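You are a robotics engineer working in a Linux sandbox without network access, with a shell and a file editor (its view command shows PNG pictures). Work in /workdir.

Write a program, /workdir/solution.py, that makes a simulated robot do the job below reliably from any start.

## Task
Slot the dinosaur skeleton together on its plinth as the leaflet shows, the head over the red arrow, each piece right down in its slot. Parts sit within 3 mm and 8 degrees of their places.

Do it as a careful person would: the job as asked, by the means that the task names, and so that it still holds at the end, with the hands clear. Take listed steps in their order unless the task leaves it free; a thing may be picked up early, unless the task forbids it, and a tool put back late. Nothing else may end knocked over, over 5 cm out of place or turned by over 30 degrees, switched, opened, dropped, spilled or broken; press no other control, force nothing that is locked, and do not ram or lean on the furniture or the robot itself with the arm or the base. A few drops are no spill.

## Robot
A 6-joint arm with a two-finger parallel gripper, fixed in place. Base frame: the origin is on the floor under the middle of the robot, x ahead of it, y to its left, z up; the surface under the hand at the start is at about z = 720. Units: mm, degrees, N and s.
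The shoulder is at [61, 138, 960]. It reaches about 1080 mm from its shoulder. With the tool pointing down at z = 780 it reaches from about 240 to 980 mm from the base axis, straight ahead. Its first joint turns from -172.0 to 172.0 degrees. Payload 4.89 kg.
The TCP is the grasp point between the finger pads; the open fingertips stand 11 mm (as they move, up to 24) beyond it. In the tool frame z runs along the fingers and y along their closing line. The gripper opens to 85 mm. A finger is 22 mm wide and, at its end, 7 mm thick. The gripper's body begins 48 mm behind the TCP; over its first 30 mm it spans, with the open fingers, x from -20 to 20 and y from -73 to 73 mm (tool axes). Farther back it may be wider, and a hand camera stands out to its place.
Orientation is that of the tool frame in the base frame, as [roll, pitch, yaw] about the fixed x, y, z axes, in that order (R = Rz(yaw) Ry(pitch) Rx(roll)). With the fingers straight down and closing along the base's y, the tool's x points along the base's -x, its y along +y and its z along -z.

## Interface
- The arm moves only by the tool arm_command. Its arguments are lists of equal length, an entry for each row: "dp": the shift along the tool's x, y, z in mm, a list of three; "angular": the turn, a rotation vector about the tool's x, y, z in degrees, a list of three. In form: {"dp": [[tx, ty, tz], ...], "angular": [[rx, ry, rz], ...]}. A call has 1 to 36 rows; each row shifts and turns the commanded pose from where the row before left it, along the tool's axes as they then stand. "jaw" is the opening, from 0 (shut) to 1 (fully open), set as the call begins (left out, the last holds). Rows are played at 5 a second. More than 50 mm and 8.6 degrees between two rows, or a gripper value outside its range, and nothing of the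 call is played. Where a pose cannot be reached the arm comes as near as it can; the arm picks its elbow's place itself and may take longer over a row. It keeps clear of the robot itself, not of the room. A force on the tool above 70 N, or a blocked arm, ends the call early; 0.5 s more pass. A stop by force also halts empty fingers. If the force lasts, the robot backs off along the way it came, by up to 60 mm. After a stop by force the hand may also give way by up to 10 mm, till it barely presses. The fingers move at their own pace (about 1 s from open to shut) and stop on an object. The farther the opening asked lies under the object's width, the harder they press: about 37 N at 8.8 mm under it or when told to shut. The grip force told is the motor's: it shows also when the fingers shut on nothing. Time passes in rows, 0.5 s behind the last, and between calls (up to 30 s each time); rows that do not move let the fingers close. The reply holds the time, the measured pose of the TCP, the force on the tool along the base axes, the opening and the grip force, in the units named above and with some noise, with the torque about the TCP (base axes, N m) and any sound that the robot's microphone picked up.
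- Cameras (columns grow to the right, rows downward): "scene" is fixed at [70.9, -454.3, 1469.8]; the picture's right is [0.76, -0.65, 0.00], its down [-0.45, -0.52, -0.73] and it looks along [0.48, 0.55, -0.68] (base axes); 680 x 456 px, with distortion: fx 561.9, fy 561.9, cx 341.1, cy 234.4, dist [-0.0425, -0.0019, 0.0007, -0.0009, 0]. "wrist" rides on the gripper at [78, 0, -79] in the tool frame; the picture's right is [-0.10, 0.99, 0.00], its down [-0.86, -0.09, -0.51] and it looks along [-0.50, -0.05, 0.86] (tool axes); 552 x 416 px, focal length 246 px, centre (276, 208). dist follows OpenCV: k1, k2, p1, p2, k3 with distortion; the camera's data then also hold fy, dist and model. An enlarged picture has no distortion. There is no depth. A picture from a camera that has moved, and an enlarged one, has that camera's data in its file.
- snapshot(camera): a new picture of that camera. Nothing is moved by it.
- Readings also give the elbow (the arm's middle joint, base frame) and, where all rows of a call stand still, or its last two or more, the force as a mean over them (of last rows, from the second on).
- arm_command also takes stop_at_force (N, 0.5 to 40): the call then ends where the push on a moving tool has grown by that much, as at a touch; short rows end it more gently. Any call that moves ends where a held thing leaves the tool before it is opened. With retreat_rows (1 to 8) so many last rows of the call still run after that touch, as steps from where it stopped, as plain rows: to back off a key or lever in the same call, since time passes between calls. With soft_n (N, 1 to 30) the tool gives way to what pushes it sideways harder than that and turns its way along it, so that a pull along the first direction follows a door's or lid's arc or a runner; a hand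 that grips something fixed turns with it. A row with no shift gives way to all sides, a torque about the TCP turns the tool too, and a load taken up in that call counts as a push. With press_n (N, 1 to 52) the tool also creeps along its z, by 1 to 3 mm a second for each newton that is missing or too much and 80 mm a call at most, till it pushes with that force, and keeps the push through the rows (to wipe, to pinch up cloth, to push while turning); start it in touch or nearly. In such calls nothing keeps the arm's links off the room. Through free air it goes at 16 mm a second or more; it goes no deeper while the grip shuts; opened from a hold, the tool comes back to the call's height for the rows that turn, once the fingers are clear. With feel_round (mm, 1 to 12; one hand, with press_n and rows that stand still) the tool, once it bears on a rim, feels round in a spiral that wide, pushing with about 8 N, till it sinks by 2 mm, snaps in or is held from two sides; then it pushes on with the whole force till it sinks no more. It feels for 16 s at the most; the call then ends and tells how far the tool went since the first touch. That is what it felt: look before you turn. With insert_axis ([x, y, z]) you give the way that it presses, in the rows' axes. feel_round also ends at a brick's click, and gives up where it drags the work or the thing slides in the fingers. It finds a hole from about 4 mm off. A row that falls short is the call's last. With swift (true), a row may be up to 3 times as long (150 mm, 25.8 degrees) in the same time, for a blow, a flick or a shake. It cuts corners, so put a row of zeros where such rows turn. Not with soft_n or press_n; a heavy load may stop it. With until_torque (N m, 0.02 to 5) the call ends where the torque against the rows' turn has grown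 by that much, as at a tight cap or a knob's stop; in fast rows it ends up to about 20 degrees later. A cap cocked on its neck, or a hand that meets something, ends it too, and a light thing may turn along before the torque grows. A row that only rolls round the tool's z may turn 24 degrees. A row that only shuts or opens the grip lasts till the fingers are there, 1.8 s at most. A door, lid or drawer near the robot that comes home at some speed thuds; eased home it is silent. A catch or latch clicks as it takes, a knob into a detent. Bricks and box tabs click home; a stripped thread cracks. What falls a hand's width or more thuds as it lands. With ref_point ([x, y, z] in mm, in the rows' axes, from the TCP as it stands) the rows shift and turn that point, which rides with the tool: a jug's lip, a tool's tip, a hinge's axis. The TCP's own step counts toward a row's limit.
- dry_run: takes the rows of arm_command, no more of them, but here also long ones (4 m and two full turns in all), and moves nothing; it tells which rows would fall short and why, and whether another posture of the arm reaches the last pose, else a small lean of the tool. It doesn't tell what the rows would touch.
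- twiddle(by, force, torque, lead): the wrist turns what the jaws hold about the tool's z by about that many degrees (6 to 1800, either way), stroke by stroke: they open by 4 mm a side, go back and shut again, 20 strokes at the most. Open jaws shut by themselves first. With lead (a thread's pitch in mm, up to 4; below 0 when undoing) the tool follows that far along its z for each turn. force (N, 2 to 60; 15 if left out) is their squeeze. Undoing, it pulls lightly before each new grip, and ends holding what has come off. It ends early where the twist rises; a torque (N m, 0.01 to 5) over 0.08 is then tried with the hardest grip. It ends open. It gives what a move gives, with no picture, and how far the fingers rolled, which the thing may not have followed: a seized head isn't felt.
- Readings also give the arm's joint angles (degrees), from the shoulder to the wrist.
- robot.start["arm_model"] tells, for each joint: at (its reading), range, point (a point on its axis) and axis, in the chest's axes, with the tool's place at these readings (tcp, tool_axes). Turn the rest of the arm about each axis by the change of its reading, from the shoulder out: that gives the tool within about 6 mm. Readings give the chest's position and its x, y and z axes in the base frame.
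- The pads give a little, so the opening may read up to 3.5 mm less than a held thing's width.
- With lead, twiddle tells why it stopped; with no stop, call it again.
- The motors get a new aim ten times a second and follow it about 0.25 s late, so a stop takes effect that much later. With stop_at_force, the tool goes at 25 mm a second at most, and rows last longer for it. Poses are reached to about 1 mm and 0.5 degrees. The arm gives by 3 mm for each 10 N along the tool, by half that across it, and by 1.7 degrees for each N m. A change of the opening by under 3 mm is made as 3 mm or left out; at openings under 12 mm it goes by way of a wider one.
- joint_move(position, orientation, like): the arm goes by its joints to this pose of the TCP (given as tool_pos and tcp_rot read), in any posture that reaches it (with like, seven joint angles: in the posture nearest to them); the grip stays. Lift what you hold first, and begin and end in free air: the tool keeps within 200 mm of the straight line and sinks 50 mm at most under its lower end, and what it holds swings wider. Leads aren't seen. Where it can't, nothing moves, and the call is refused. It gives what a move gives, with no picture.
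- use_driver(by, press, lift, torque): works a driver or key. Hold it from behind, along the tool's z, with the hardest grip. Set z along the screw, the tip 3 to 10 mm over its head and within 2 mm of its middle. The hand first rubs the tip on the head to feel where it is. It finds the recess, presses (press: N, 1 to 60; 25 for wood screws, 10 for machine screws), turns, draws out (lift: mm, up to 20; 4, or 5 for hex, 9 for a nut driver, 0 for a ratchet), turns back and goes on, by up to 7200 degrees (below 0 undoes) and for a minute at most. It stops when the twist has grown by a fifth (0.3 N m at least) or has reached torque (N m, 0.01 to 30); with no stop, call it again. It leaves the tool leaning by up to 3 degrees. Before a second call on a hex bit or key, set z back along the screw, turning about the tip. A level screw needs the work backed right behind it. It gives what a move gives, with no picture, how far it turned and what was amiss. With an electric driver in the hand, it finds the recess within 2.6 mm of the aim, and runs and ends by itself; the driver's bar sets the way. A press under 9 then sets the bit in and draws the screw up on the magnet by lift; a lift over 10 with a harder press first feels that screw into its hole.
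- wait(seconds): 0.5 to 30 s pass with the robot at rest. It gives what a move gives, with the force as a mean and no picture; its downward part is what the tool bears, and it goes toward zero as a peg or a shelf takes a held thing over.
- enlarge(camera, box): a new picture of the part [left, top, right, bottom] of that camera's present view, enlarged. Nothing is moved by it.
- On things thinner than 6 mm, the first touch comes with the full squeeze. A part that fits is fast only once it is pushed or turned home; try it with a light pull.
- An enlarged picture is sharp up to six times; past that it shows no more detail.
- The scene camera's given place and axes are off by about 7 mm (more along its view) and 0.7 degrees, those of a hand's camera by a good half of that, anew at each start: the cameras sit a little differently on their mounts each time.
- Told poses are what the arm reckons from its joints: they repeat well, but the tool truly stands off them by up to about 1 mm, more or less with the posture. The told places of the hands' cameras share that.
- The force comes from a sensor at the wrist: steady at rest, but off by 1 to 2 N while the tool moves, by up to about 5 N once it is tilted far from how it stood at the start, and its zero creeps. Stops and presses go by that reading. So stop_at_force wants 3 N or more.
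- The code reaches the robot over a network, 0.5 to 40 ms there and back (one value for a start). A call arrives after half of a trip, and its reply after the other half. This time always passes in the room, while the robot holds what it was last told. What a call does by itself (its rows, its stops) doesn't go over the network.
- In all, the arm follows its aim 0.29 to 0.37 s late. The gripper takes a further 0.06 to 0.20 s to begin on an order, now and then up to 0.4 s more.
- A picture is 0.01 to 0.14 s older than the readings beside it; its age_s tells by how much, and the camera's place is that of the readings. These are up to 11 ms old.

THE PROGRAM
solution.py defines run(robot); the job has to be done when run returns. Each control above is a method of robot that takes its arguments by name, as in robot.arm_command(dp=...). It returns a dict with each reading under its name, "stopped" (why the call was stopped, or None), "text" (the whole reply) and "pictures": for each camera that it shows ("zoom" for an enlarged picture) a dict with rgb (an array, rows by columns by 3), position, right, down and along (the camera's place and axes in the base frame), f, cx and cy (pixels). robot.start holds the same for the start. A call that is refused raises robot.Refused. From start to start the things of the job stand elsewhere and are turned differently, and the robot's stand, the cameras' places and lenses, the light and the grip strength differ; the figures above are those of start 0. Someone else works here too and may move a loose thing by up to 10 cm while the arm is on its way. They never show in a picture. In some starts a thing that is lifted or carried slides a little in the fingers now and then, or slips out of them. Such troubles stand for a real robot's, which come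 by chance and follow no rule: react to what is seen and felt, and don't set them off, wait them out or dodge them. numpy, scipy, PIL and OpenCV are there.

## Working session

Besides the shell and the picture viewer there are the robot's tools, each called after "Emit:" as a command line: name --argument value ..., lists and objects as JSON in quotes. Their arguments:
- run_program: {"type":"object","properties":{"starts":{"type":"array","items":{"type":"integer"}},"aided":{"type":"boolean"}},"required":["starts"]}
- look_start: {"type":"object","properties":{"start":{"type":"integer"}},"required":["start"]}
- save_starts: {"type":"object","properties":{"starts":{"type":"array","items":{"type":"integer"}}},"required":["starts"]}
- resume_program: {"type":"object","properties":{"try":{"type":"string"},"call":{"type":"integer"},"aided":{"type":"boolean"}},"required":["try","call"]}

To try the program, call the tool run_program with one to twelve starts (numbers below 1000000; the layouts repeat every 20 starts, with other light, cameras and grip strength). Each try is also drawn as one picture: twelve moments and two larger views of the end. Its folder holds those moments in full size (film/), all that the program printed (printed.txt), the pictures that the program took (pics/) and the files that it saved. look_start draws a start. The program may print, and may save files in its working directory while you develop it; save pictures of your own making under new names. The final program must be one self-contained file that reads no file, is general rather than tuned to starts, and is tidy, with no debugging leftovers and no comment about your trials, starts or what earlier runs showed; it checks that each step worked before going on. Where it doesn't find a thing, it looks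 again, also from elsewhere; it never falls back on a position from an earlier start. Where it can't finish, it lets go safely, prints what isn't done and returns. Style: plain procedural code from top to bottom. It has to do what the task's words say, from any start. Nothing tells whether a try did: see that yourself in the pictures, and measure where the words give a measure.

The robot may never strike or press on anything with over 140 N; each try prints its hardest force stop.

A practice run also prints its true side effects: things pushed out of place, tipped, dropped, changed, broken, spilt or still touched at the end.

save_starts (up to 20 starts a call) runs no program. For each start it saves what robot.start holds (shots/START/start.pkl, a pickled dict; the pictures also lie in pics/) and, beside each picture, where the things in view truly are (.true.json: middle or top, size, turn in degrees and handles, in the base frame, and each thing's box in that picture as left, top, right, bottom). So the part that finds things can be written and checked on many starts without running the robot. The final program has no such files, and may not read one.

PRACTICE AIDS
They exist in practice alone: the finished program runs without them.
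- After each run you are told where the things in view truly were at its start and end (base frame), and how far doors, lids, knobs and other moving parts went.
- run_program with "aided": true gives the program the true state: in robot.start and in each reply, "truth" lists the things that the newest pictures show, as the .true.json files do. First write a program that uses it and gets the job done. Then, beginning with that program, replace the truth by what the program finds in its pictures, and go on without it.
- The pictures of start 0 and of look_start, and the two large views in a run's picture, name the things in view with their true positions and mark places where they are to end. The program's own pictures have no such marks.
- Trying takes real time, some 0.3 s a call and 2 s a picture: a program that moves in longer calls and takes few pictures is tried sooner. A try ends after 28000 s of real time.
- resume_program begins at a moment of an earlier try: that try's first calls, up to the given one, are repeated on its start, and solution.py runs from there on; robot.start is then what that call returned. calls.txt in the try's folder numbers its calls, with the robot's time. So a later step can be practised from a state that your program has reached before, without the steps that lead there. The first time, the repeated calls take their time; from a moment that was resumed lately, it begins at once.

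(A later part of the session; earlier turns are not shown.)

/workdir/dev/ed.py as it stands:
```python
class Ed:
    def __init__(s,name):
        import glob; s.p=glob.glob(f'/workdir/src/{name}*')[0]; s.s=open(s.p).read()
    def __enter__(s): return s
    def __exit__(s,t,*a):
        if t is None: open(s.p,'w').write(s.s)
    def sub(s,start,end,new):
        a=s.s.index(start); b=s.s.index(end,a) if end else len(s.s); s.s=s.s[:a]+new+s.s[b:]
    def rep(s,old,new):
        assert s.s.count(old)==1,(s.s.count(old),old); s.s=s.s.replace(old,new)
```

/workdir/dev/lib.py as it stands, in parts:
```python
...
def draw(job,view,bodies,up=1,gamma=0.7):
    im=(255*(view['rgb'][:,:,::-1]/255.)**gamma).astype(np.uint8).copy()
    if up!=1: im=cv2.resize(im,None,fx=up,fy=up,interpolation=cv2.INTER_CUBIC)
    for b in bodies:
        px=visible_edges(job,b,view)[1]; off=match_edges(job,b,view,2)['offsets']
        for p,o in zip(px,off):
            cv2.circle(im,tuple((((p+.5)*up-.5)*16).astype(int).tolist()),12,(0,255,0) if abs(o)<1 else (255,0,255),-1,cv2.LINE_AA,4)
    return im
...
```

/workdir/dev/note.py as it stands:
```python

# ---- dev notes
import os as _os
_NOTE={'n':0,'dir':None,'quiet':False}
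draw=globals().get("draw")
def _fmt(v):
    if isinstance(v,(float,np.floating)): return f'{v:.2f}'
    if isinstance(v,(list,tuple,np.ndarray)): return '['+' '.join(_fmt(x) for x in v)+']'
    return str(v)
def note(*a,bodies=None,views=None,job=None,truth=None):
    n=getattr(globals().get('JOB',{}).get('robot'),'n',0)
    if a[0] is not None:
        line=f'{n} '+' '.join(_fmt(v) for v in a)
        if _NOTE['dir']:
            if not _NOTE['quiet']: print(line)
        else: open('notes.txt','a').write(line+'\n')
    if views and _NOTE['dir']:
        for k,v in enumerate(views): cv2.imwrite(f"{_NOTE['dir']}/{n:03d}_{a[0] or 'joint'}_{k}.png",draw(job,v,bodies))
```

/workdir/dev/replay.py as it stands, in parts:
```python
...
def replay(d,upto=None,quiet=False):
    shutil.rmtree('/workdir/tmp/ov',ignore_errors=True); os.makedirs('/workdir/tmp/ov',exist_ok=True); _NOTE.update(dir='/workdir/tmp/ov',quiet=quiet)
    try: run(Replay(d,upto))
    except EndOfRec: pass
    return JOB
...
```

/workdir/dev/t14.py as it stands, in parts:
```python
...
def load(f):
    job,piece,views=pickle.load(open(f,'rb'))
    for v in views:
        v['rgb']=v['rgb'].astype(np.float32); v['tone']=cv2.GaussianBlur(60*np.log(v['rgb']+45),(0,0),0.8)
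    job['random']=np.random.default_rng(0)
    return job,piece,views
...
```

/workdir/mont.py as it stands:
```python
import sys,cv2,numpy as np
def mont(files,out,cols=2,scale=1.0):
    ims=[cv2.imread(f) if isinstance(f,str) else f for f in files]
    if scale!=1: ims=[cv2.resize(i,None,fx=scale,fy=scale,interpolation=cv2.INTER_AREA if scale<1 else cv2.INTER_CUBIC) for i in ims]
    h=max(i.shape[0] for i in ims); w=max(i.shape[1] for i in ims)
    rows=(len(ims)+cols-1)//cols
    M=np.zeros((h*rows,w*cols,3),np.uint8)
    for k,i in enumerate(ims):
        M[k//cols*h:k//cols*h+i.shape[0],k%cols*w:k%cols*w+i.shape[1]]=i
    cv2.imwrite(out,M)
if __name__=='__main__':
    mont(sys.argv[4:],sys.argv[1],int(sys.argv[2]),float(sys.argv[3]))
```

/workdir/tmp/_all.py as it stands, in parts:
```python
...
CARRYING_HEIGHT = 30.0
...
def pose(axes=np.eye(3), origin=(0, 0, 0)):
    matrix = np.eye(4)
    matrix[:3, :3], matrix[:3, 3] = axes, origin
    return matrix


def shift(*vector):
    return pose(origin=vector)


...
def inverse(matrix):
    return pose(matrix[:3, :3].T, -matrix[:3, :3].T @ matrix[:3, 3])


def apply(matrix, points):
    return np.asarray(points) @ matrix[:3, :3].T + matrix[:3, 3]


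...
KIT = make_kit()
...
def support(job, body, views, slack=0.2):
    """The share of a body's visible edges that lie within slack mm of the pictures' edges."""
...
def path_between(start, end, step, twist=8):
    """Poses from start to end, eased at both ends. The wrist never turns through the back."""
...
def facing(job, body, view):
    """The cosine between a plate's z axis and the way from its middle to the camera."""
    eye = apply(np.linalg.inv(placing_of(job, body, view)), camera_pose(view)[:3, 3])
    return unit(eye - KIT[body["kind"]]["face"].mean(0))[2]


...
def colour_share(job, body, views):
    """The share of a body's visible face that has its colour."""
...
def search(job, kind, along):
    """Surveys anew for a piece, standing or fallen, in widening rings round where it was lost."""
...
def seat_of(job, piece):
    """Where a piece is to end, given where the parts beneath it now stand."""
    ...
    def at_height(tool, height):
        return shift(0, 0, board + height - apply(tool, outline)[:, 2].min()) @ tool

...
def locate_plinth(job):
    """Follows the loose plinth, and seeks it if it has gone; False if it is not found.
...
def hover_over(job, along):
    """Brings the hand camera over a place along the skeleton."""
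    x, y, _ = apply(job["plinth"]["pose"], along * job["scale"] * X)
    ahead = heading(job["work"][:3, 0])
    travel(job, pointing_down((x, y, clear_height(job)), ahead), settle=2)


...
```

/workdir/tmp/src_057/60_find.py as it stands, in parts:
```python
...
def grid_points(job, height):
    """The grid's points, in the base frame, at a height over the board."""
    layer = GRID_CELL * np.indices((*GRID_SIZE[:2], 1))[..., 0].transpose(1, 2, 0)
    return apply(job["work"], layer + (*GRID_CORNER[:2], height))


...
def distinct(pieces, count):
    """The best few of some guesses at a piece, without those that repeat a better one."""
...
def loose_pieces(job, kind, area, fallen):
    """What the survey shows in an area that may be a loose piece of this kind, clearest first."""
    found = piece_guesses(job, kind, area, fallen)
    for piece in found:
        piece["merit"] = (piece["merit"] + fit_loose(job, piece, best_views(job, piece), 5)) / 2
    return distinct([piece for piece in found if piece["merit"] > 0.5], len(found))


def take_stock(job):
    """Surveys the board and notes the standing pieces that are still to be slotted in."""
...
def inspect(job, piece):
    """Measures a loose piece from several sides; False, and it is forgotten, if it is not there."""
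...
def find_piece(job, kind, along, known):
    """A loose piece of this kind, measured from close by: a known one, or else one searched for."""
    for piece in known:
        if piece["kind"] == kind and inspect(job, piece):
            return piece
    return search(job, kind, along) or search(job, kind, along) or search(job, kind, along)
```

```bash
cd /workdir && cat > dev/drops.py <<'P'
import glob,re
import numpy as np
rows=[]
for f in sorted(glob.glob('runs/0*/notes.txt')):
    L=open(f).read().split('\n')
    for i,l in enumerate(L):
        if ' DROP ' in l:
            m=re.search(r'DROP (.*?) ([\d.]+) ([\d.]+) \[(.*)\]',l)
            if not m: continue
            p=np.array([float(x) for x in m.group(4).split()])
            found=None;done=False
            for l2 in L[i+1:]:
                if 'DONE' in l2: done=True;break
                m2=re.search(r'inspect (.*?) ([\d.]+) ([\d.]+) \[(.*)\]',l2)
                if m2 and found is None and float(m2.group(3))>0.72:
                    found=np.array([float(x) for x in m2.group(4).split()])
            rows.append((p[2],f[5:16],m.group(1),p,found,done))
for z,f,k,p,found,done in sorted(rows,key=lambda r:-r[0]):
    if z>36 or p[0]<-130: print(f,k[:9].ljust(9),p.round(),None if found is None else found[:3].round(),done)
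print(len(rows))
P
python3 dev/drops.py
```

```text
055_start39 medium ri [-64.  32. 149.] [-48. 355.   3.] False
037_start4/ large rib [-160.    9.  145.] [-116.   11.    2.] True
032_start17 small rib [ 73.  54. 143.] [127.  51.  30.] False
031_start4/ large rib [ 46. -12. 143.] [-54.  24.  -0.] False
038_start4/ medium ri [-137.   32.  142.] [-49. 350.   3.] True
055_start6/ large rib [-105.   10.  142.] [-46. 179.   4.] True
037_start4/ frill     [  45. -112.  135.] [ 123. -101.    3.] False
038_start8/ frill     [ -41. -115.  135.] [   4. -113.  111.] False
037_start17 frill     [  59. -115.  134.] [ 108. -117.   14.] True
038_start11 medium ri [-40.  25. 130.] [-4. 33. 88.] False
038_start8/ large rib [-161.  -11.  125.] [-115.   -7.   -0.] True
037_start6/ horns     [ -20. -135.  125.] [  10. -128.    5.] False
055_start11 small rib [-30.  51. 122.] [ 0. 52. 93.] True
032_start17 tail bone [-137.  133.  121.] [-51. 322.   3.] False
055_start11 small rib [-30. -53. 120.] [  2. -54.  83.] True
038_start11 large rib [-161.  -11.  119.] [-0.  9. 60.] True
032_start17 small rib [-32. -55. 118.] [  3. -53.  90.] False
055_start3/ tail bone [ 86. 124. 117.] [105. 127.  -0.] True
032_start17 medium ri [-40. -33. 116.] [ -0. -33.  91.] False
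055_start11 medium ri [-37.  30. 110.] [-1. 29. 82.] True
055_start3/ backbone  [ 110. -153.  105.] [110.  42.  37.] True
032_start3/ large rib [-45.  10. 104.] [ 1.  5. 79.] False
038_start3/ tail bone [-23. 146. 103.] [  1. 147.  86.] False
038_start6/ backbone  [-195. -116.  101.] [-112.   60.   12.] False
032_start4/ backbone  [ -62. -198.  100.] [-79.  11.  21.] False
055_start8/ horns     [  78. -138.   79.] [  53. -138.   11.] True
055_start6/ foreleg   [ -57. -129.   78.] [  25. -202.    3.] True
038_start8/ tail bone [-69. 220.  76.] [-49. 218.  16.] True
037_start17 backbone  [  78. -155.   71.] [135.  54.  16.] True
031_start17 hind leg  [-46.  79.  48.] [133.  52.   4.] False
037_start3/ foreleg   [-37. -74.  47.] [  3. -84.  25.] True
038_start3/ hind leg  [-45.  73.  47.] [ 0. 74. 16.] True
055_start3/ foreleg   [ 68. -79.  46.] [106. -79.  -0.] True
032_start6/ hind leg  [-46.  75.  46.] [ 0. 75. 29.] False
055_start3/ hind leg  [-45.  72.  46.] [ 0. 77. 19.] True
038_start6/ foreleg   [-37. -75.  45.] [  0. -77.  21.] True
032_start3/ small rib [ 76. -51.  43.] [106. -52.  -0.] False
055_start11 tail bone [-72. 306.  37.] [-47. 310.  15.] True
037_start6/ large rib [-200. -106.   31.] [-158. -106.   -4.] True
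037_start17 tail bone [-174. -156.   31.] [-147. -117.    3.] True
037_start17 hind leg  [-203. -143.   31.] [-154. -143.   -3.] True
038_start8/ tail bone [-154. -321.   30.] [-133. -321.   -0.] True
032_start17 foreleg   [-195.  -79.   30.] [-156.  -80.   -3.] False
031_start6/ hind leg  [-201.   80.   30.] [-155.   79.   -3.] False
037_start6/ foreleg   [-192.  -81.   30.] [-154.  -81.   -3.] True
038_start6/ hind leg  [-201.  196.   30.] [-155.  196.   -3.] True
038_start8/ small rib [-164. -187.   30.] [-135. -186.   -0.] True
038_start3/ medium ri [-194.  -50.   30.] [-166.  -48.   -5.] True
038_start11 hind leg  [-145.  244.   30.] [-96. 243.   2.] True
037_start4/ large rib [-181.  185.   30.] [-128.  182.    2.] True
038_start4/ large rib [-176. -346.   30.] [-125. -344.    2.] True
037_start3/ large rib [-198. -126.   30.] [-155. -125.   -4.] True
032_start3/ foreleg   [-191. -127.   30.] [-154. -129.   -3.] False
032_start17 large rib [-173.   10.   30.] [-50. 255.   4.] False
037_start4/ medium ri [-155.   32.   30.] [-116.   30.    0.] True
038_start8/ medium ri [-193. -274.   30.] [-164. -273.   -4.] True
031_start6/ foreleg   [-193. -211.   30.] [-164. -217.    0.] False
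037_start6/ large rib [-192.   10.   29.] [-152.    9.   -4.] True
032_start3/ large rib [-190.   -9.   29.] [-152.   -5.    2.] False
121
```

```bash
cd /workdir && python3 - <<'P'
import sys; sys.path.insert(0,'dev')
from ed import Ed
with Ed('70') as e:
    e.rep('''    def in_lane(tool, lane):
        across = apply(inverse(job["work"]) @ tool, outline)[:, 0].mean()
        return shift(*(lane - across) * job["work"][:3, 0]) @ tool
''','''    def across(tool):
        return apply(inverse(job["work"]) @ tool, outline)[:, 0].mean()

    def in_lane(tool, lane):
        return shift(*(lane - across(tool)) * job["work"][:3, 0]) @ tool
''')
    e.rep('''            near_edge = apply(inverse(job["work"]) @ last, outline)[:, 0].mean() < -110
''','''            near_edge = min(across(first), across(last)) < -110
''')
P
grep -h " route " runs/057_start4[045]/notes.txt | cut -c1-70; grep -n "stock" runs/057_start4*/notes.txt | cut -c1-150; cat dev/replay.py | head -60
```

```text
45 route [140.70 145.00 145.00 111.96 111.96]
76 route [865.36 273.00 273.00 408.81 408.81]
107 route [981.44 5900.59 3812.08 3573.44 3578.44]
159 route [1200.26 473.00 473.00 1223.00 1223.00]
191 route [539.02 513.00 513.00 349.00 349.00]
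223 route [838.12 537.00 537.00 5933.77 5973.77]
254 route [889.41 531.26 531.26 330.85 330.85]
286 route [830.10 467.26 467.26 700.13 700.13]
318 route [1095.22 511.26 511.26 325.85 325.85]
351 route [316.96 379.36 379.36 401.33 401.33]
405 route [423.55 381.32 381.32 251.68 251.68]
468 route [1686.80 481.12 481.12 640.20 562.93]
534 route [476.52 475.36 475.36 263.41 263.41]
585 route [316.96 379.36 379.54 271.41 271.46]
45 route [140.70 145.00 145.01 110.96 110.96]
75 route [232.20 161.00 161.02 233.33 233.34]
106 route [968.00 6011.35 2871.23 3513.67 3523.10]
152 route [847.45 545.00 545.33 591.40 591.48]
189 route [888.69 481.00 481.00 965.00 1051.08]
224 route [769.80 503.26 503.26 5405.56 5073.77]
269 route [957.24 495.26 503.26 1471.91 695.73]
300 route [869.46 531.26 531.26 330.85 330.85]
331 route [810.10 467.26 467.26 636.02 655.97]
362 route [1107.48 744.59 744.59 425.85 425.85]
394 route [264.60 379.36 379.36 401.33 401.33]
477 route [355.84 425.98 425.98 251.68 251.68]
586 route [1676.19 496.60 496.60 561.93 562.93]
627 route [1433.44 456.60 456.60 572.93 572.93]
45 route [140.70 145.00 145.02 111.96 111.97]
75 route [15.00 133.00 133.09 198.74 198.79]
109 route [1098.45 5986.85 3730.22 3491.05 3498.31]
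167 route [904.14 553.00 549.26 604.92 605.99]
199 route [648.30 513.00 513.00 349.00 349.00]
253 route [820.00 562.00 562.00 3144.92 4264.92]
285 route [911.24 594.00 594.00 331.85 331.85]
317 route [872.77 526.00 526.00 700.13 700.13]
349 route [1162.96 537.66 537.66 326.85 326.85]
381 route [1489.60 539.32 539.32 652.87 652.87]
435 route [423.36 402.96 402.96 252.68 252.68]
525 route [168.16 301.12 301.13 252.97 252.98]
645 route [516.52 471.36 471.40 262.41 262.42]
699 route [331.30 379.36 379.36 271.41 271.41]
runs/057_start40/notes.txt:1:40 stock 14 [fo93 hi93 ba82 la91 la88 me78 me78 sm80 sm71 fr79 ho79 ta78 ta75 ta73]
runs/057_start41/notes.txt:1:40 stock 14 [fo79 hi80 ba76 la74 la71 me71 me69 sm67 sm67 fr66 ho72 ta80 ta73 ta72]
runs/057_start42/notes.txt:1:40 stock 14 [fo84 hi89 ba76 la81 la78 me78 me75 sm76 sm68 fr81 ho72 ta79 ta74 ta73]
runs/057_start43/notes.txt:1:40 stock 14 [fo86 hi90 ba80 la85 la82 me82 me74 sm76 sm74 fr83 ho72 ta80 ta79 ta71]
runs/057_start44/notes.txt:1:40 stock 14 [fo77 hi79 ba78 la82 la77 me80 me79 sm80 sm64 fr79 ho69 ta74 ta69 ta66]
runs/057_start44/notes.txt:138:260 stock 9 [me78 me53 sm73 sm64 fr78 ho70 ta74 ta73 ta66]
runs/057_start44/notes.txt:315:545 stock 3 [fr78 ho69 ta77]
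runs/057_start44/notes.txt:334:622 stock 3 [fr80 ho70 ta72]
runs/057_start44/notes.txt:345:663 stock 3 [fr77 ho69]
runs/057_start44/notes.txt:354:716 stock 3 [fr77 ho71]
runs/057_start44/notes.txt:364:773 stock 3 [fr79 ho72]
runs/057_start45/notes.txt:1:40 stock 14 [fo77 hi78 ba76 la74 la72 me75 me58 sm73 sm65 fr76 ho69 ta79 ta78 ta57]
exec(open('/workdir/dev/lib.py').read())
exec(open('/workdir/dev/note.py').read())
import os,shutil
for _f in os.environ.get("X","").split(): exec(open("/workdir/dev/"+_f+".py").read())
def replay(d,upto=None,quiet=False):
    shutil.rmtree('/workdir/tmp/ov',ignore_errors=True); os.makedirs('/workdir/tmp/ov',exist_ok=True); _NOTE.update(dir='/workdir/tmp/ov',quiet=quiet)
    try: run(Replay(d,upto))
    except EndOfRec: pass
    return JOB
if __name__=='__main__' and len(sys.argv)>1 and sys.argv[0].endswith('replay.py'):
    replay(sys.argv[1],int(sys.argv[2]) if len(sys.argv)>2 else None,len(sys.argv)>3)
```

```bash
cd /workdir && cat dev/state.py; head -30 dev/lib.py
```

```text
# state.py RUN upto : dumps the job after each measure_joint to tmp/state/RUN_call.pkl
exec(open('/workdir/dev/replay.py').read())
os.makedirs('/workdir/tmp/state',exist_ok=True)
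def note(*a,**k): pass
_mj=measure_joint
def measure_joint(job,piece,doubt):
    r=_mj(job,piece,doubt)
    st={k:job[k] for k in job if k not in('robot','survey','reading','obstacles')}
    v=piece.pop('views'); st['piece']=piece
    st['pictures']={k:dict(p,rgb=p['rgb'].shape) for k,p in job['robot'].start['pictures'].items()}
    pickle.dump(st,open(f'/workdir/tmp/state/{sys.argv[1]}_{job["robot"].n}.pkl','wb')); piece['views']=v
    return r
replay(sys.argv[1],int(sys.argv[2]),True)
import glob,sys,pickle,json,time
sys.path.insert(0,'/workdir')
from mont import mont
_src=''.join(open(f).read() for f in sorted(glob.glob(__import__('os').environ.get('SRC','/workdir/src')+'/*.py')))
open('/workdir/tmp/_all.py','w').write(_src)
exec(compile(_src,'/workdir/tmp/_all.py','exec'))
np.set_printoptions(precision=2,suppress=True,linewidth=200)
NAMES={'hind leg piece':'hind leg','foreleg piece':'foreleg','neck frill':'frill','horn piece':'horns','dinosaur plinth':'plinth'}
def draw(job,view,bodies,up=1,gamma=0.7):
    im=(255*(view['rgb'][:,:,::-1]/255.)**gamma).astype(np.uint8).copy()
    if up!=1: im=cv2.resize(im,None,fx=up,fy=up,interpolation=cv2.INTER_CUBIC)
    for b in bodies:
        px=visible_edges(job,b,view)[1]; off=match_edges(job,b,view,2)['offsets']
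        for p,o in zip(px,off):
            cv2.circle(im,tuple((((p+.5)*up-.5)*16).astype(int).tolist()),12,(0,255,0) if abs(o)<1 else (255,0,255),-1,cv2.LINE_AA,4)
    return im
def six(T): return np.r_[T[:3,3],turn_of(T)]
def upright_at(p,yaw): return shift(*p)@turn(yaw*Z)@turn(90*X)
def load_rec(d):
    out=[]; f=open(f'/workdir/runs/{d}/rec.pkl','rb')
    while True:
        try: out.append(pickle.load(f))
        except EOFError: return out
def unpack(r):
    r=dict(r); r['pictures']={k:dict(p,rgb=cv2.imdecode(p['rgb'],1)) for k,p in r.get('pictures',{}).items()}; return r
class EndOfRec(Exception): pass
class Replay:
    Refused=KeyError
    def __init__(s,d,upto=None):
        s.f=open(f'/workdir/runs/{d}/rec.pkl','rb'); s.start=unpack(pickle.load(s.f)[2]); s.n=0; s.upto=upto or 10**6
```

```bash
cd /workdir && grep -n "near_edge\|def across" src/70_pick.py && cat > dev/t30.py <<'P'
# dump job at each low_routes call
exec(open('/workdir/dev/replay.py').read())
def note(*a,**k): pass
_lr=low_routes; OUT=[]
def low_routes(job,piece,start,end):
    OUT.append(({k:job[k] for k in('work','scale','obstacles')},{k:piece[k] for k in('kind','pose','width')},start,end))
    return _lr(job,piece,start,end)
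replay(sys.argv[1],int(sys.argv[2]),True)
pickle.dump(OUT,open(f'/workdir/tmp/routes_{sys.argv[1]}.pkl','wb'))
P
SRC=tmp/src_057 timeout 500 python3 dev/t30.py 057_start40 600 & SRC=tmp/src_057 timeout 500 python3 dev/t30.py 057_start45 400; wait; ls -la tmp/routes_*
```

```text
256:    def across(tool):
274:            near_edge = min(across(first), across(last)) < -110
275:            cost += len(path) * (1 + rise / 30) ** 2 * (1 + 3 * near_edge)
-rw-r--r-- 1 agent agent 3788197 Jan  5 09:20 tmp/routes_057_start40.pkl
-rw-r--r-- 1 agent agent 2759571 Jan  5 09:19 tmp/routes_057_start45.pkl
```

```bash
cd /workdir && cat > dev/t31.py <<'P'
exec(open('/workdir/dev/lib.py').read())
def note(*a,**k): global C; C=a[1]
for r in sys.argv[1:]:
  for job,piece,start,end in pickle.load(open(f'/workdir/tmp/routes_{r}.pkl','rb')):
    routes=low_routes(job,piece,start,end)
    order=np.argsort(C,kind='stable')
    loop=np.insert(KIT[piece['kind']]['outline']*job['scale'],2,0,1)
    def d(t):
        p=apply(inverse(job['work'])@t@piece['pose'],loop); return '(%d %d %d)'%(p[:,0].mean(),p[:,1].mean(),p[:,2].min())
    print(piece['kind'],np.round(C).astype(int),'best',order[0],'far:',d(start),*map(d,routes[list(order).index(3)]))
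P
python3 dev/t31.py 057_start40 057_start45
```

```text
foreleg [141 184 184 112 112] best 3 far: (-48 -219 30) (104 -219 30) (104 -219 54) (105 -78 54) (0 -78 54) (0 -78 47)
hind leg [865 312 312 409 409] best 1 far: (-48 -352 29) (104 -352 30) (104 -352 78) (105 78 77) (105 78 29) (105 78 69) (0 78 69) (0 78 47)
backbone [ 981 6425 4336 3573 3578] best 0 far: (114 42 30) (104 42 30) (104 42 230) (104 -9 230) (104 -9 30) (104 -9 110) (0 -9 110) (0 -9 111)
large rib [1200 1448 1448 1223 1223] best 0 far: (-49 186 30) (-49 186 110) (104 186 110) (104 186 30) (105 10 30) (105 10 150) (0 10 150) (0 10 103)
large rib [ 539 1488 1488  349  349] best 3 far: (-49 252 29) (105 252 29) (105 -10 30) (105 -10 150) (0 -10 150) (0 -10 102)
medium rib [ 838 1512 1512 5934 5974] best 0 far: (-48 -286 30) (-48 -286 86) (104 -286 86) (104 -286 30) (104 32 29) (104 32 142) (0 32 142) (0 32 112)
medium rib [ 889 1405 1405  331  331] best 4 far: (-49 352 30) (104 352 30) (104 -31 29) (104 -31 141) (0 -31 141) (0 -31 111)
small rib [ 830 1341 1341  700  700] best 3 far: (-48 -186 29) (-48 -186 141) (104 -186 141) (104 -186 29) (104 53 30) (104 53 142) (0 53 142) (0 53 119)
small rib [1095 1385 1385  326  326] best 4 far: (-49 286 30) (104 286 30) (104 -53 30) (104 -53 142) (1 -53 142) (1 -53 118)
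tail bone [ 317 1157 1157  401  401] best 0 far: (-48 219 29) (-48 219 85) (104 219 85) (104 219 29) (104 105 30) (104 105 134) (1 105 134) (1 105 133)
tail bone [ 424 1069 1069  252  252] best 3 far: (-48 319 30) (105 319 30) (105 130 30) (105 130 126) (1 130 126) (1 130 126)
tail bone [1687 1084 1084  640  563] best 4 far: (-48 -319 30) (104 -319 30) (104 -319 86) (104 156 86) (104 156 30) (104 156 118) (0 156 118) (0 156 118)
frill [ 477 1253 1253  263  263] best 3 far: (88 -293 29) (104 -293 30) (104 -111 30) (104 -111 134) (0 -111 134) (0 -111 134)
horns [ 317 1157 1158  271  271] best 3 far: (-50 -252 30) (104 -252 30) (104 -138 29) (104 -138 134) (0 -138 134) (0 -138 135)
foreleg [141 184 184 112 112] best 3 far: (-49 -222 29) (104 -222 30) (104 -222 54) (104 -79 53) (0 -79 53) (0 -79 47)
hind leg [ 15 172 172 199 199] best 0 far: (-49 188 30) (-49 188 62) (105 188 62) (105 79 61) (105 79 29) (105 79 69) (0 79 69) (0 79 47)
backbone [1098 6438 4181 3491 3498] best 0 far: (105 47 29) (104 47 229) (104 -9 230) (104 -9 29) (104 -9 101) (0 -9 101) (0 -9 112)
large rib [ 904 1528 1524  605  606] best 3 far: (-72 -362 30) (104 -362 30) (104 -362 77) (104 11 78) (104 11 29) (104 11 150) (1 11 150) (1 11 103)
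large rib [ 648 1488 1488  349  349] best 3 far: (-48 256 30) (104 256 30) (105 -10 29) (105 -10 150) (1 -10 150) (1 -10 103)
medium rib [ 820 1612 1612 3145 4265] best 0 far: (-49 -289 30) (-49 -289 86) (104 -289 86) (104 -289 30) (105 28 30) (105 28 150) (3 28 150) (3 28 113)
medium rib [ 911 1644 1644  332  332] best 3 far: (-49 357 30) (104 357 30) (104 -37 30) (104 -37 142) (2 -37 142) (2 -37 111)
small rib [ 873 1576 1576  700  700] best 3 far: (-49 -188 30) (-49 -188 142) (104 -188 142) (104 -188 30) (105 49 30) (105 49 142) (2 49 142) (2 49 120)
small rib [1163 1479 1479  327  327] best 3 far: (-48 290 30) (104 290 30) (104 -60 30) (104 -60 142) (2 -60 142) (2 -60 120)
tail bone [1490 1377 1377  653  653] best 3 far: (-49 -323 30) (104 -323 30) (104 -323 86) (105 101 86) (105 101 30) (105 101 134) (2 101 134) (2 101 136)
```

```bash
cd /workdir && python3 - <<'P'
import sys; sys.path.insert(0,'dev')
from ed import Ed
with Ed('70') as e:
    e.rep('''    ways += [[start, in_lane(tool, lane), in_lane(end, lane), in_lane(end, max(lane, -115)), end]
             for lane in LANES for tool in (start, pose(end[:3, :3], start[:3, 3]))]
''','''    ways += [[start, in_lane(tool, lanes[0]), *(in_lane(end, lane) for lane in lanes), end]
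             for lanes in LANES for tool in (start, pose(end[:3, :3], start[:3, 3]))]
''')
    e.rep('''            path = path_between(*(at_height(tool, CARRYING_HEIGHT) for tool in (first, last)), 9, 3)
''','''            path = [at_height(first, CARRYING_HEIGHT)]
            path += path_between(path[0], at_height(last, CARRYING_HEIGHT), 9, 3)
''')
    e.rep('''    """Routes for a held piece from start to end, as low as the things about allow, best first."""
''','''    """Routes for a held piece from start to end; those low and far from the table's edge first."""
''')
with Ed('20') as e:
    e.rep('''LANES = (-155.0, 105.0)  # across the board: the ways past the racks and the skeleton''',
          '''LANES = ((-155.0, -115.0), (105.0,))  # across the board: the ways past the racks and the skeleton''')
P
python3 dev/t31.py 057_start40 057_start45
```

```text
foreleg [150 200 200 116 116] best 3 far: (-48 -219 30) (104 -219 30) (104 -219 54) (105 -78 54) (0 -78 54) (0 -78 47)
hind leg [884 328 328 421 421] best 1 far: (-48 -352 29) (104 -352 30) (104 -352 78) (105 78 77) (105 78 69) (0 78 69) (0 78 47)
backbone [1008 6607 4460 3646 3651] best 0 far: (114 42 30) (104 42 30) (104 42 230) (104 -9 230) (104 -9 110) (0 -9 110) (0 -9 111)
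large rib [1228 1560 1560 1261 1261] best 0 far: (-49 186 30) (-49 186 110) (104 186 110) (104 186 30) (105 10 30) (105 10 150) (0 10 150) (0 10 103)
large rib [ 566 1600 1600  375  375] best 3 far: (-49 252 29) (105 252 29) (105 -10 30) (105 -10 150) (0 -10 150) (0 -10 102)
medium rib [ 856 1624 1624  698  698] best 3 far: (-48 -286 30) (-48 -286 86) (104 -286 86) (104 -286 78) (104 32 77) (104 32 142) (0 32 142) (0 32 112)
medium rib [ 921 1507 1507  354  354] best 3 far: (-49 352 30) (104 352 30) (104 -31 29) (104 -31 141) (0 -31 141) (0 -31 111)
small rib [ 835 1443 1443  745  745] best 3 far: (-48 -186 29) (-48 -186 141) (104 -186 141) (104 -186 29) (104 53 30) (104 53 142) (0 53 142) (0 53 119)
small rib [1136 1487 1487  349  349] best 3 far: (-49 286 30) (104 286 30) (104 -53 30) (104 -53 142) (1 -53 142) (1 -53 118)
tail bone [ 339 1249 1249  430  430] best 0 far: (-48 219 29) (-48 219 85) (104 219 85) (104 219 29) (104 105 30) (104 105 134) (1 105 134) (1 105 133)
tail bone [ 441 1152 1152  270  270] best 3 far: (-48 319 30) (105 319 30) (105 130 30) (105 130 126) (1 130 126) (1 130 126)
tail bone [1715 1158 1158  664  585] best 4 far: (-48 -319 30) (104 -319 30) (104 -319 86) (104 156 86) (104 156 118) (0 156 118) (0 156 118)
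frill [ 514 1345 1345  284  284] best 3 far: (88 -293 29) (104 -293 30) (104 -111 30) (104 -111 134) (0 -111 134) (0 -111 134)
horns [ 339 1249 1249  292  292] best 3 far: (-50 -252 30) (104 -252 30) (104 -138 29) (104 -138 134) (0 -138 134) (0 -138 135)
foreleg [150 200 200 116 116] best 3 far: (-49 -222 29) (104 -222 30) (104 -222 54) (104 -79 53) (0 -79 53) (0 -79 47)
hind leg [ 17 188 188 212 212] best 0 far: (-49 188 30) (-49 188 62) (105 188 62) (105 79 61) (105 79 69) (0 79 69) (0 79 47)
backbone [1129 6620 4297 3561 3568] best 0 far: (105 47 29) (104 47 229) (104 -9 230) (104 -9 101) (0 -9 101) (0 -9 112)
large rib [ 936 1640 1636  637  638] best 3 far: (-72 -362 30) (104 -362 30) (104 -362 77) (104 11 78) (104 11 150) (1 11 150) (1 11 103)
large rib [ 662 1600 1600  375  375] best 3 far: (-48 256 30) (104 256 30) (105 -10 29) (105 -10 150) (1 -10 150) (1 -10 103)
medium rib [ 856 1724 1724  731  731] best 3 far: (-49 -289 30) (-49 -289 86) (104 -289 86) (104 -289 78) (105 28 78) (105 28 150) (3 28 150) (3 28 113)
medium rib [ 945 1756 1756  355  355] best 3 far: (-49 357 30) (104 357 30) (104 -37 30) (104 -37 142) (2 -37 142) (2 -37 111)
small rib [ 919 1688 1688  745  745] best 3 far: (-49 -188 30) (-49 -188 142) (104 -188 142) (104 -188 30) (105 49 30) (105 49 142) (2 49 142) (2 49 120)
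small rib [1168 1580 1580  350  350] best 3 far: (-48 290 30) (104 290 30) (104 -60 30) (104 -60 142) (2 -60 142) (2 -60 120)
tail bone [1540 1469 1469  681  681] best 3 far: (-49 -323 30) (104 -323 30) (104 -323 86) (105 101 86) (105 101 134) (2 101 134) (2 101 136)
```

```bash
cd /workdir && grep -n "inspect tail" runs/057_start44/notes.txt | head -5 | cut -c1-120; python3 - <<'P'
import sys; sys.path.insert(0,'dev')
from ed import Ed
with Ed('60') as e:
    e.sub('def search(job, kind, along):','def find_piece(','''def search(job, kind, along):
    """Surveys anew for a piece, standing or fallen, in widening rings round where it was lost."""
    hover_over(job, 0)
    locate_plinth(job)
    take_stock(job)
    stock, seat = job["loose"], seat_of(job, {"kind": kind, "along": along})
    standing = [piece for piece in stock if piece["kind"] == kind]
    standing.append({"kind": kind, "pose": seat @ shift(0, 10, 0), "merit": 0.62, "held": False})
    centre = job["lost at"].get(kind, standing[0]["pose"][:3, 3])
    away = np.linalg.norm((grid_points(job, 0) - centre)[..., :2], axis=2)
    radius = np.linalg.norm(KIT[kind]["high"] - KIT[kind]["low"]) / 2
    for near, far in ((0, 60), (60, 160), (160, 330), (330, 2000)):
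        job["loose"] = [piece for piece in stock if piece["merit"] > 0.75]
        found = loose_pieces(job, kind, (near - radius < away) & (away < far + radius), True)
        job["loose"] = stock
        found += [piece for piece in standing
                  if near <= np.linalg.norm((piece["pose"][:3, 3] - centre)[:2]) < far]
        for piece in distinct(found, 3):
            if inspect(job, piece):
                return piece
    return None


''')
P
sed -n '/^def search/,$p' src/60_find.py; cat dev/ed.py
```

```text
231:393 inspect tail bone 0.74 0.88 [-50.06 216.82 3.53 89.95 0.23 0.33]
281:472 inspect tail bone 0.73 0.73 [-46.38 -317.22 3.30 90.09 1.88 -0.73]
282:476 inspect tail bone 0.66 0.92 [-50.42 315.78 3.64 90.06 0.51 -0.23]
316:549 inspect tail bone 0.62 0.45 [-10.72 133.36 128.90 9.55 130.01 -104.19]
317:553 inspect tail bone 0.51 0.24 [3.02 95.46 142.72 28.24 34.50 54.88]
def search(job, kind, along):
    """Surveys anew for a piece, standing or fallen, in widening rings round where it was lost."""
    hover_over(job, 0)
    locate_plinth(job)
    take_stock(job)
    stock, seat = job["loose"], seat_of(job, {"kind": kind, "along": along})
    standing = [piece for piece in stock if piece["kind"] == kind]
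    standing.append({"kind": kind, "pose": seat @ shift(0, 10, 0), "merit": 0.62, "held": False})
    centre = job["lost at"].get(kind, standing[0]["pose"][:3, 3])
    away = np.linalg.norm((grid_points(job, 0) - centre)[..., :2], axis=2)
    radius = np.linalg.norm(KIT[kind]["high"] - KIT[kind]["low"]) / 2
    for near, far in ((0, 60), (60, 160), (160, 330), (330, 2000)):
        job["loose"] = [piece for piece in stock if piece["merit"] > 0.75]
        found = loose_pieces(job, kind, (near - radius < away) & (away < far + radius), True)
        job["loose"] = stock
        found += [piece for piece in standing
                  if near <= np.linalg.norm((piece["pose"][:3, 3] - centre)[:2]) < far]
        for piece in distinct(found, 3):
            if inspect(job, piece):
                return piece
    return None


def find_piece(job, kind, along, known):
    """A loose piece of this kind, measured from close by: a known one, or else one searched for."""
    for piece in known:
        if piece["kind"] == kind and inspect(job, piece):
            return piece
    return search(job, kind, along) or search(job, kind, along) or search(job, kind, along)
class Ed:
    def __init__(s,name):
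        import glob; s.p=glob.glob(f'/workdir/src/{name}*')[0]; s.s=open(s.p).read()
    def __enter__(s): return s
    def __exit__(s,t,*a):
        if t is None: open(s.p,'w').write(s.s)
    def sub(s,start,end,new):
        a=s.s.index(start); b=s.s.index(end,a) if end else len(s.s); s.s=s.s[:a]+new+s.s[b:]
    def rep(s,old,new):
        assert s.s.count(old)==1,(s.s.count(old),old); s.s=s.s.replace(old,new)
```

```bash
cd /workdir && python3 - <<'P'
import glob,re
import numpy as np
all=[]
for f in sorted(glob.glob('runs/05[457]*/notes.txt')):
    for l in open(f):
        m=re.search(r'^(\d+) inspect (.*?) ([\d.]+) ([\d.]+) \[(.*)\]',l)
        if m:
            v=float(m.group(4)); all.append(v)
            if 0.6<v<0.79 and not('055_start11' in f and int(m.group(1))>1400): print(f[5:16],m.group(1),m.group(2),m.group(3),v,np.array([float(x) for x in m.group(5).split()]).round().astype(int))
print(np.histogram(all,np.arange(0,1.01,.05))[0])
P
cat dev/pics.py | head -20
```

```text
055_start11 811 tail bone 0.74 0.65 [159 384   2  38  81  -5]
055_start11 824 tail bone 0.57 0.65 [159 384   2  -5 -92 -39]
055_start6/ 672 large rib 0.61 0.65 [ -51  337   -7    0 -125 -124]
055_start6/ 709 large rib 0.62 0.64 [ -47  338   -8    0 -127 -127]
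055_start6/ 725 large rib 0.61 0.62 [-44 338  -7  90  -2   2]
055_start6/ 778 large rib 0.62 0.63 [-49 339  -7   3 127 127]
057_start41 108 backbone 0.76 0.76 [114  47  29  66  74  74]
057_start44 188 large rib 0.77 0.76 [-50 183   4  90   0   0]
057_start44 223 medium rib 0.80 0.78 [ -47 -285    3   90    0    0]
057_start44 472 tail bone 0.73 0.73 [ -46 -317    3   90    2   -1]
057_start44 585 tail bone 0.77 0.78 [ -47 -317    3    1 -127 -127]
057_start44 785 tail bone 0.62 0.62 [  -5  130  113   29  112 -110]
057_start45 108 backbone 0.76 0.76 [107  38  29  63  77  78]
[  0   0   1   0   2  12  21  19   8  21   2   3   4   3   1  11  20  35
 127 128]
# pics.py RUN:call,call ... -> tmp/m.png
import sys,pickle,cv2,numpy as np
ims=[]
for a in sys.argv[1:]:
    d,ns=a.split(':'); ns=list(map(int,ns.split(','))); f=open(f'/workdir/runs/{d}/rec.pkl','rb'); got={}
    for n in range(max(ns)+1):
        name,kw,r=pickle.load(f)
        if n in ns and r.get('pictures'):
            im=cv2.imdecode(list(r['pictures'].values())[0]['rgb'],1)[:,:,::-1]; im=(255*(cv2.resize(im,(552,416))/255.)**0.75).astype(np.uint8)
            cv2.putText(im,f'{d} {n}',(4,14),0,0.5,(0,255,255),1); got[n]=im
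    ims+=[got[n] for n in ns if n in got]
while len(ims)%3 and len(ims)>3: ims.append(0*ims[0])
cv2.imwrite('/workdir/tmp/m.png',np.vstack([np.hstack(ims[i:i+3]) for i in range(0,len(ims),3)]))
```

```bash
cd /workdir && cat > dev/t32.py <<'P'
exec(open('/workdir/dev/replay.py').read())
def note(*a,**k): pass
_in=inspect; IMS=[]
def inspect(job,piece):
    r=_in(job,piece); return r
_fr=fit_rolled
def fit_rolled(job,piece):
    m=_fr(job,piece); v=piece['views']
    print(sys.argv[1],job['robot'].n,piece['kind'],'%.2f'%m,'support',np.array([support(job,piece,[w],0.5) for w in v]),'colour %.2f'%colour_share(job,piece,v),'open %.2f'%np.mean([abs(facing(job,piece,w)) for w in v]),'noise',np.array([w['noise'] for w in v]),flush=True)
    if m<0.8: IMS.extend(cv2.resize(draw(job,w,[piece]),(480,360)) for w in v[-2:])
    return m
replay(sys.argv[1],int(sys.argv[2]),True)
while len(IMS)%4: IMS.append(0*IMS[0])
cv2.imwrite(f'/workdir/tmp/m_{sys.argv[1]}.png',np.vstack([np.hstack(IMS[i:i+4]) for i in range(0,len(IMS),4)]))
P
SRC=tmp/src_057 timeout 550 python3 dev/t32.py 057_start44 474 & SRC=tmp/src_057 timeout 500 python3 dev/t32.py 057_start45 110; wait
```

```text
057_start45 44 foreleg 0.95 support [0.92 0.97] colour 0.95 open 0.32 noise [0.61 0.56]
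057_start44 44 foreleg 0.94 support [0.95 0.91] colour 0.93 open 0.33 noise [0.62 0.55]
057_start45 74 hind leg 0.90 support [0.83 0.96] colour 0.98 open 0.32 noise [0.53 0.49]
057_start44 74 hind leg 0.87 support [0.76 0.97] colour 0.97 open 0.33 noise [0.53 0.54]
057_start45 104 backbone 0.84 support [0.81 0.85] colour 1.00 open 0.36 noise [0.58 0.42]
057_start45 108 backbone 0.76 support [0.76 0.55 0.87 0.83] colour 1.00 open 0.35 noise [0.58 0.42 0.45 0.57]
057_start44 105 backbone 0.91 support [0.91 0.91] colour 0.97 open 0.36 noise [0.56 0.43]
057_start44 151 large rib 0.88 support [0.77 0.96] colour 0.99 open 0.32 noise [0.44 0.52]
057_start44 184 large rib 0.84 support [0.71 0.96] colour 0.98 open 0.32 noise [0.4  0.47]
057_start44 188 large rib 0.76 support [0.66 0.96 0.89 0.5 ] colour 0.97 open 0.40 noise [0.4  0.47 0.44 0.45]
057_start44 219 medium rib 0.84 support [0.95 0.71] colour 0.98 open 0.31 noise [0.51 0.52]
057_start44 223 medium rib 0.78 support [0.95 0.69 0.5  0.93] colour 0.99 open 0.39 noise [0.51 0.52 0.57 0.45]
057_start44 235 medium rib 0.46 support [0.81 0.41] colour 0.21 open 0.29 noise [0.49 0.53]
057_start44 264 medium rib 0.94 support [0.91 0.95] colour 0.64 open 0.34 noise [0.54 0.47]
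057_start44 268 medium rib 0.88 support [0.69 0.94 0.96 0.75] colour 0.78 open 0.39 noise [0.54 0.47 0.45 0.56]
057_start44 299 medium rib 0.86 support [0.75 0.96] colour 0.98 open 0.32 noise [0.34 0.4 ]
057_start44 330 small rib 0.85 support [0.84 0.84] colour 1.00 open 0.30 noise [0.54 0.51]
057_start44 361 small rib 0.86 support [0.93 0.71] colour 0.99 open 0.31 noise [0.33 0.44]
057_start44 393 tail bone 0.88 support [0.8  0.91] colour 0.97 open 0.29 noise [0.32 0.4 ]
057_start44 468 tail bone 0.71 support [0.45 0.92] colour 0.96 open 0.29 noise [0.43 0.45]
057_start44 472 tail bone 0.73 support [0.48 0.91 0.93 0.46] colour 0.96 open 0.37 noise [0.43 0.45 0.51 0.4 ]
```

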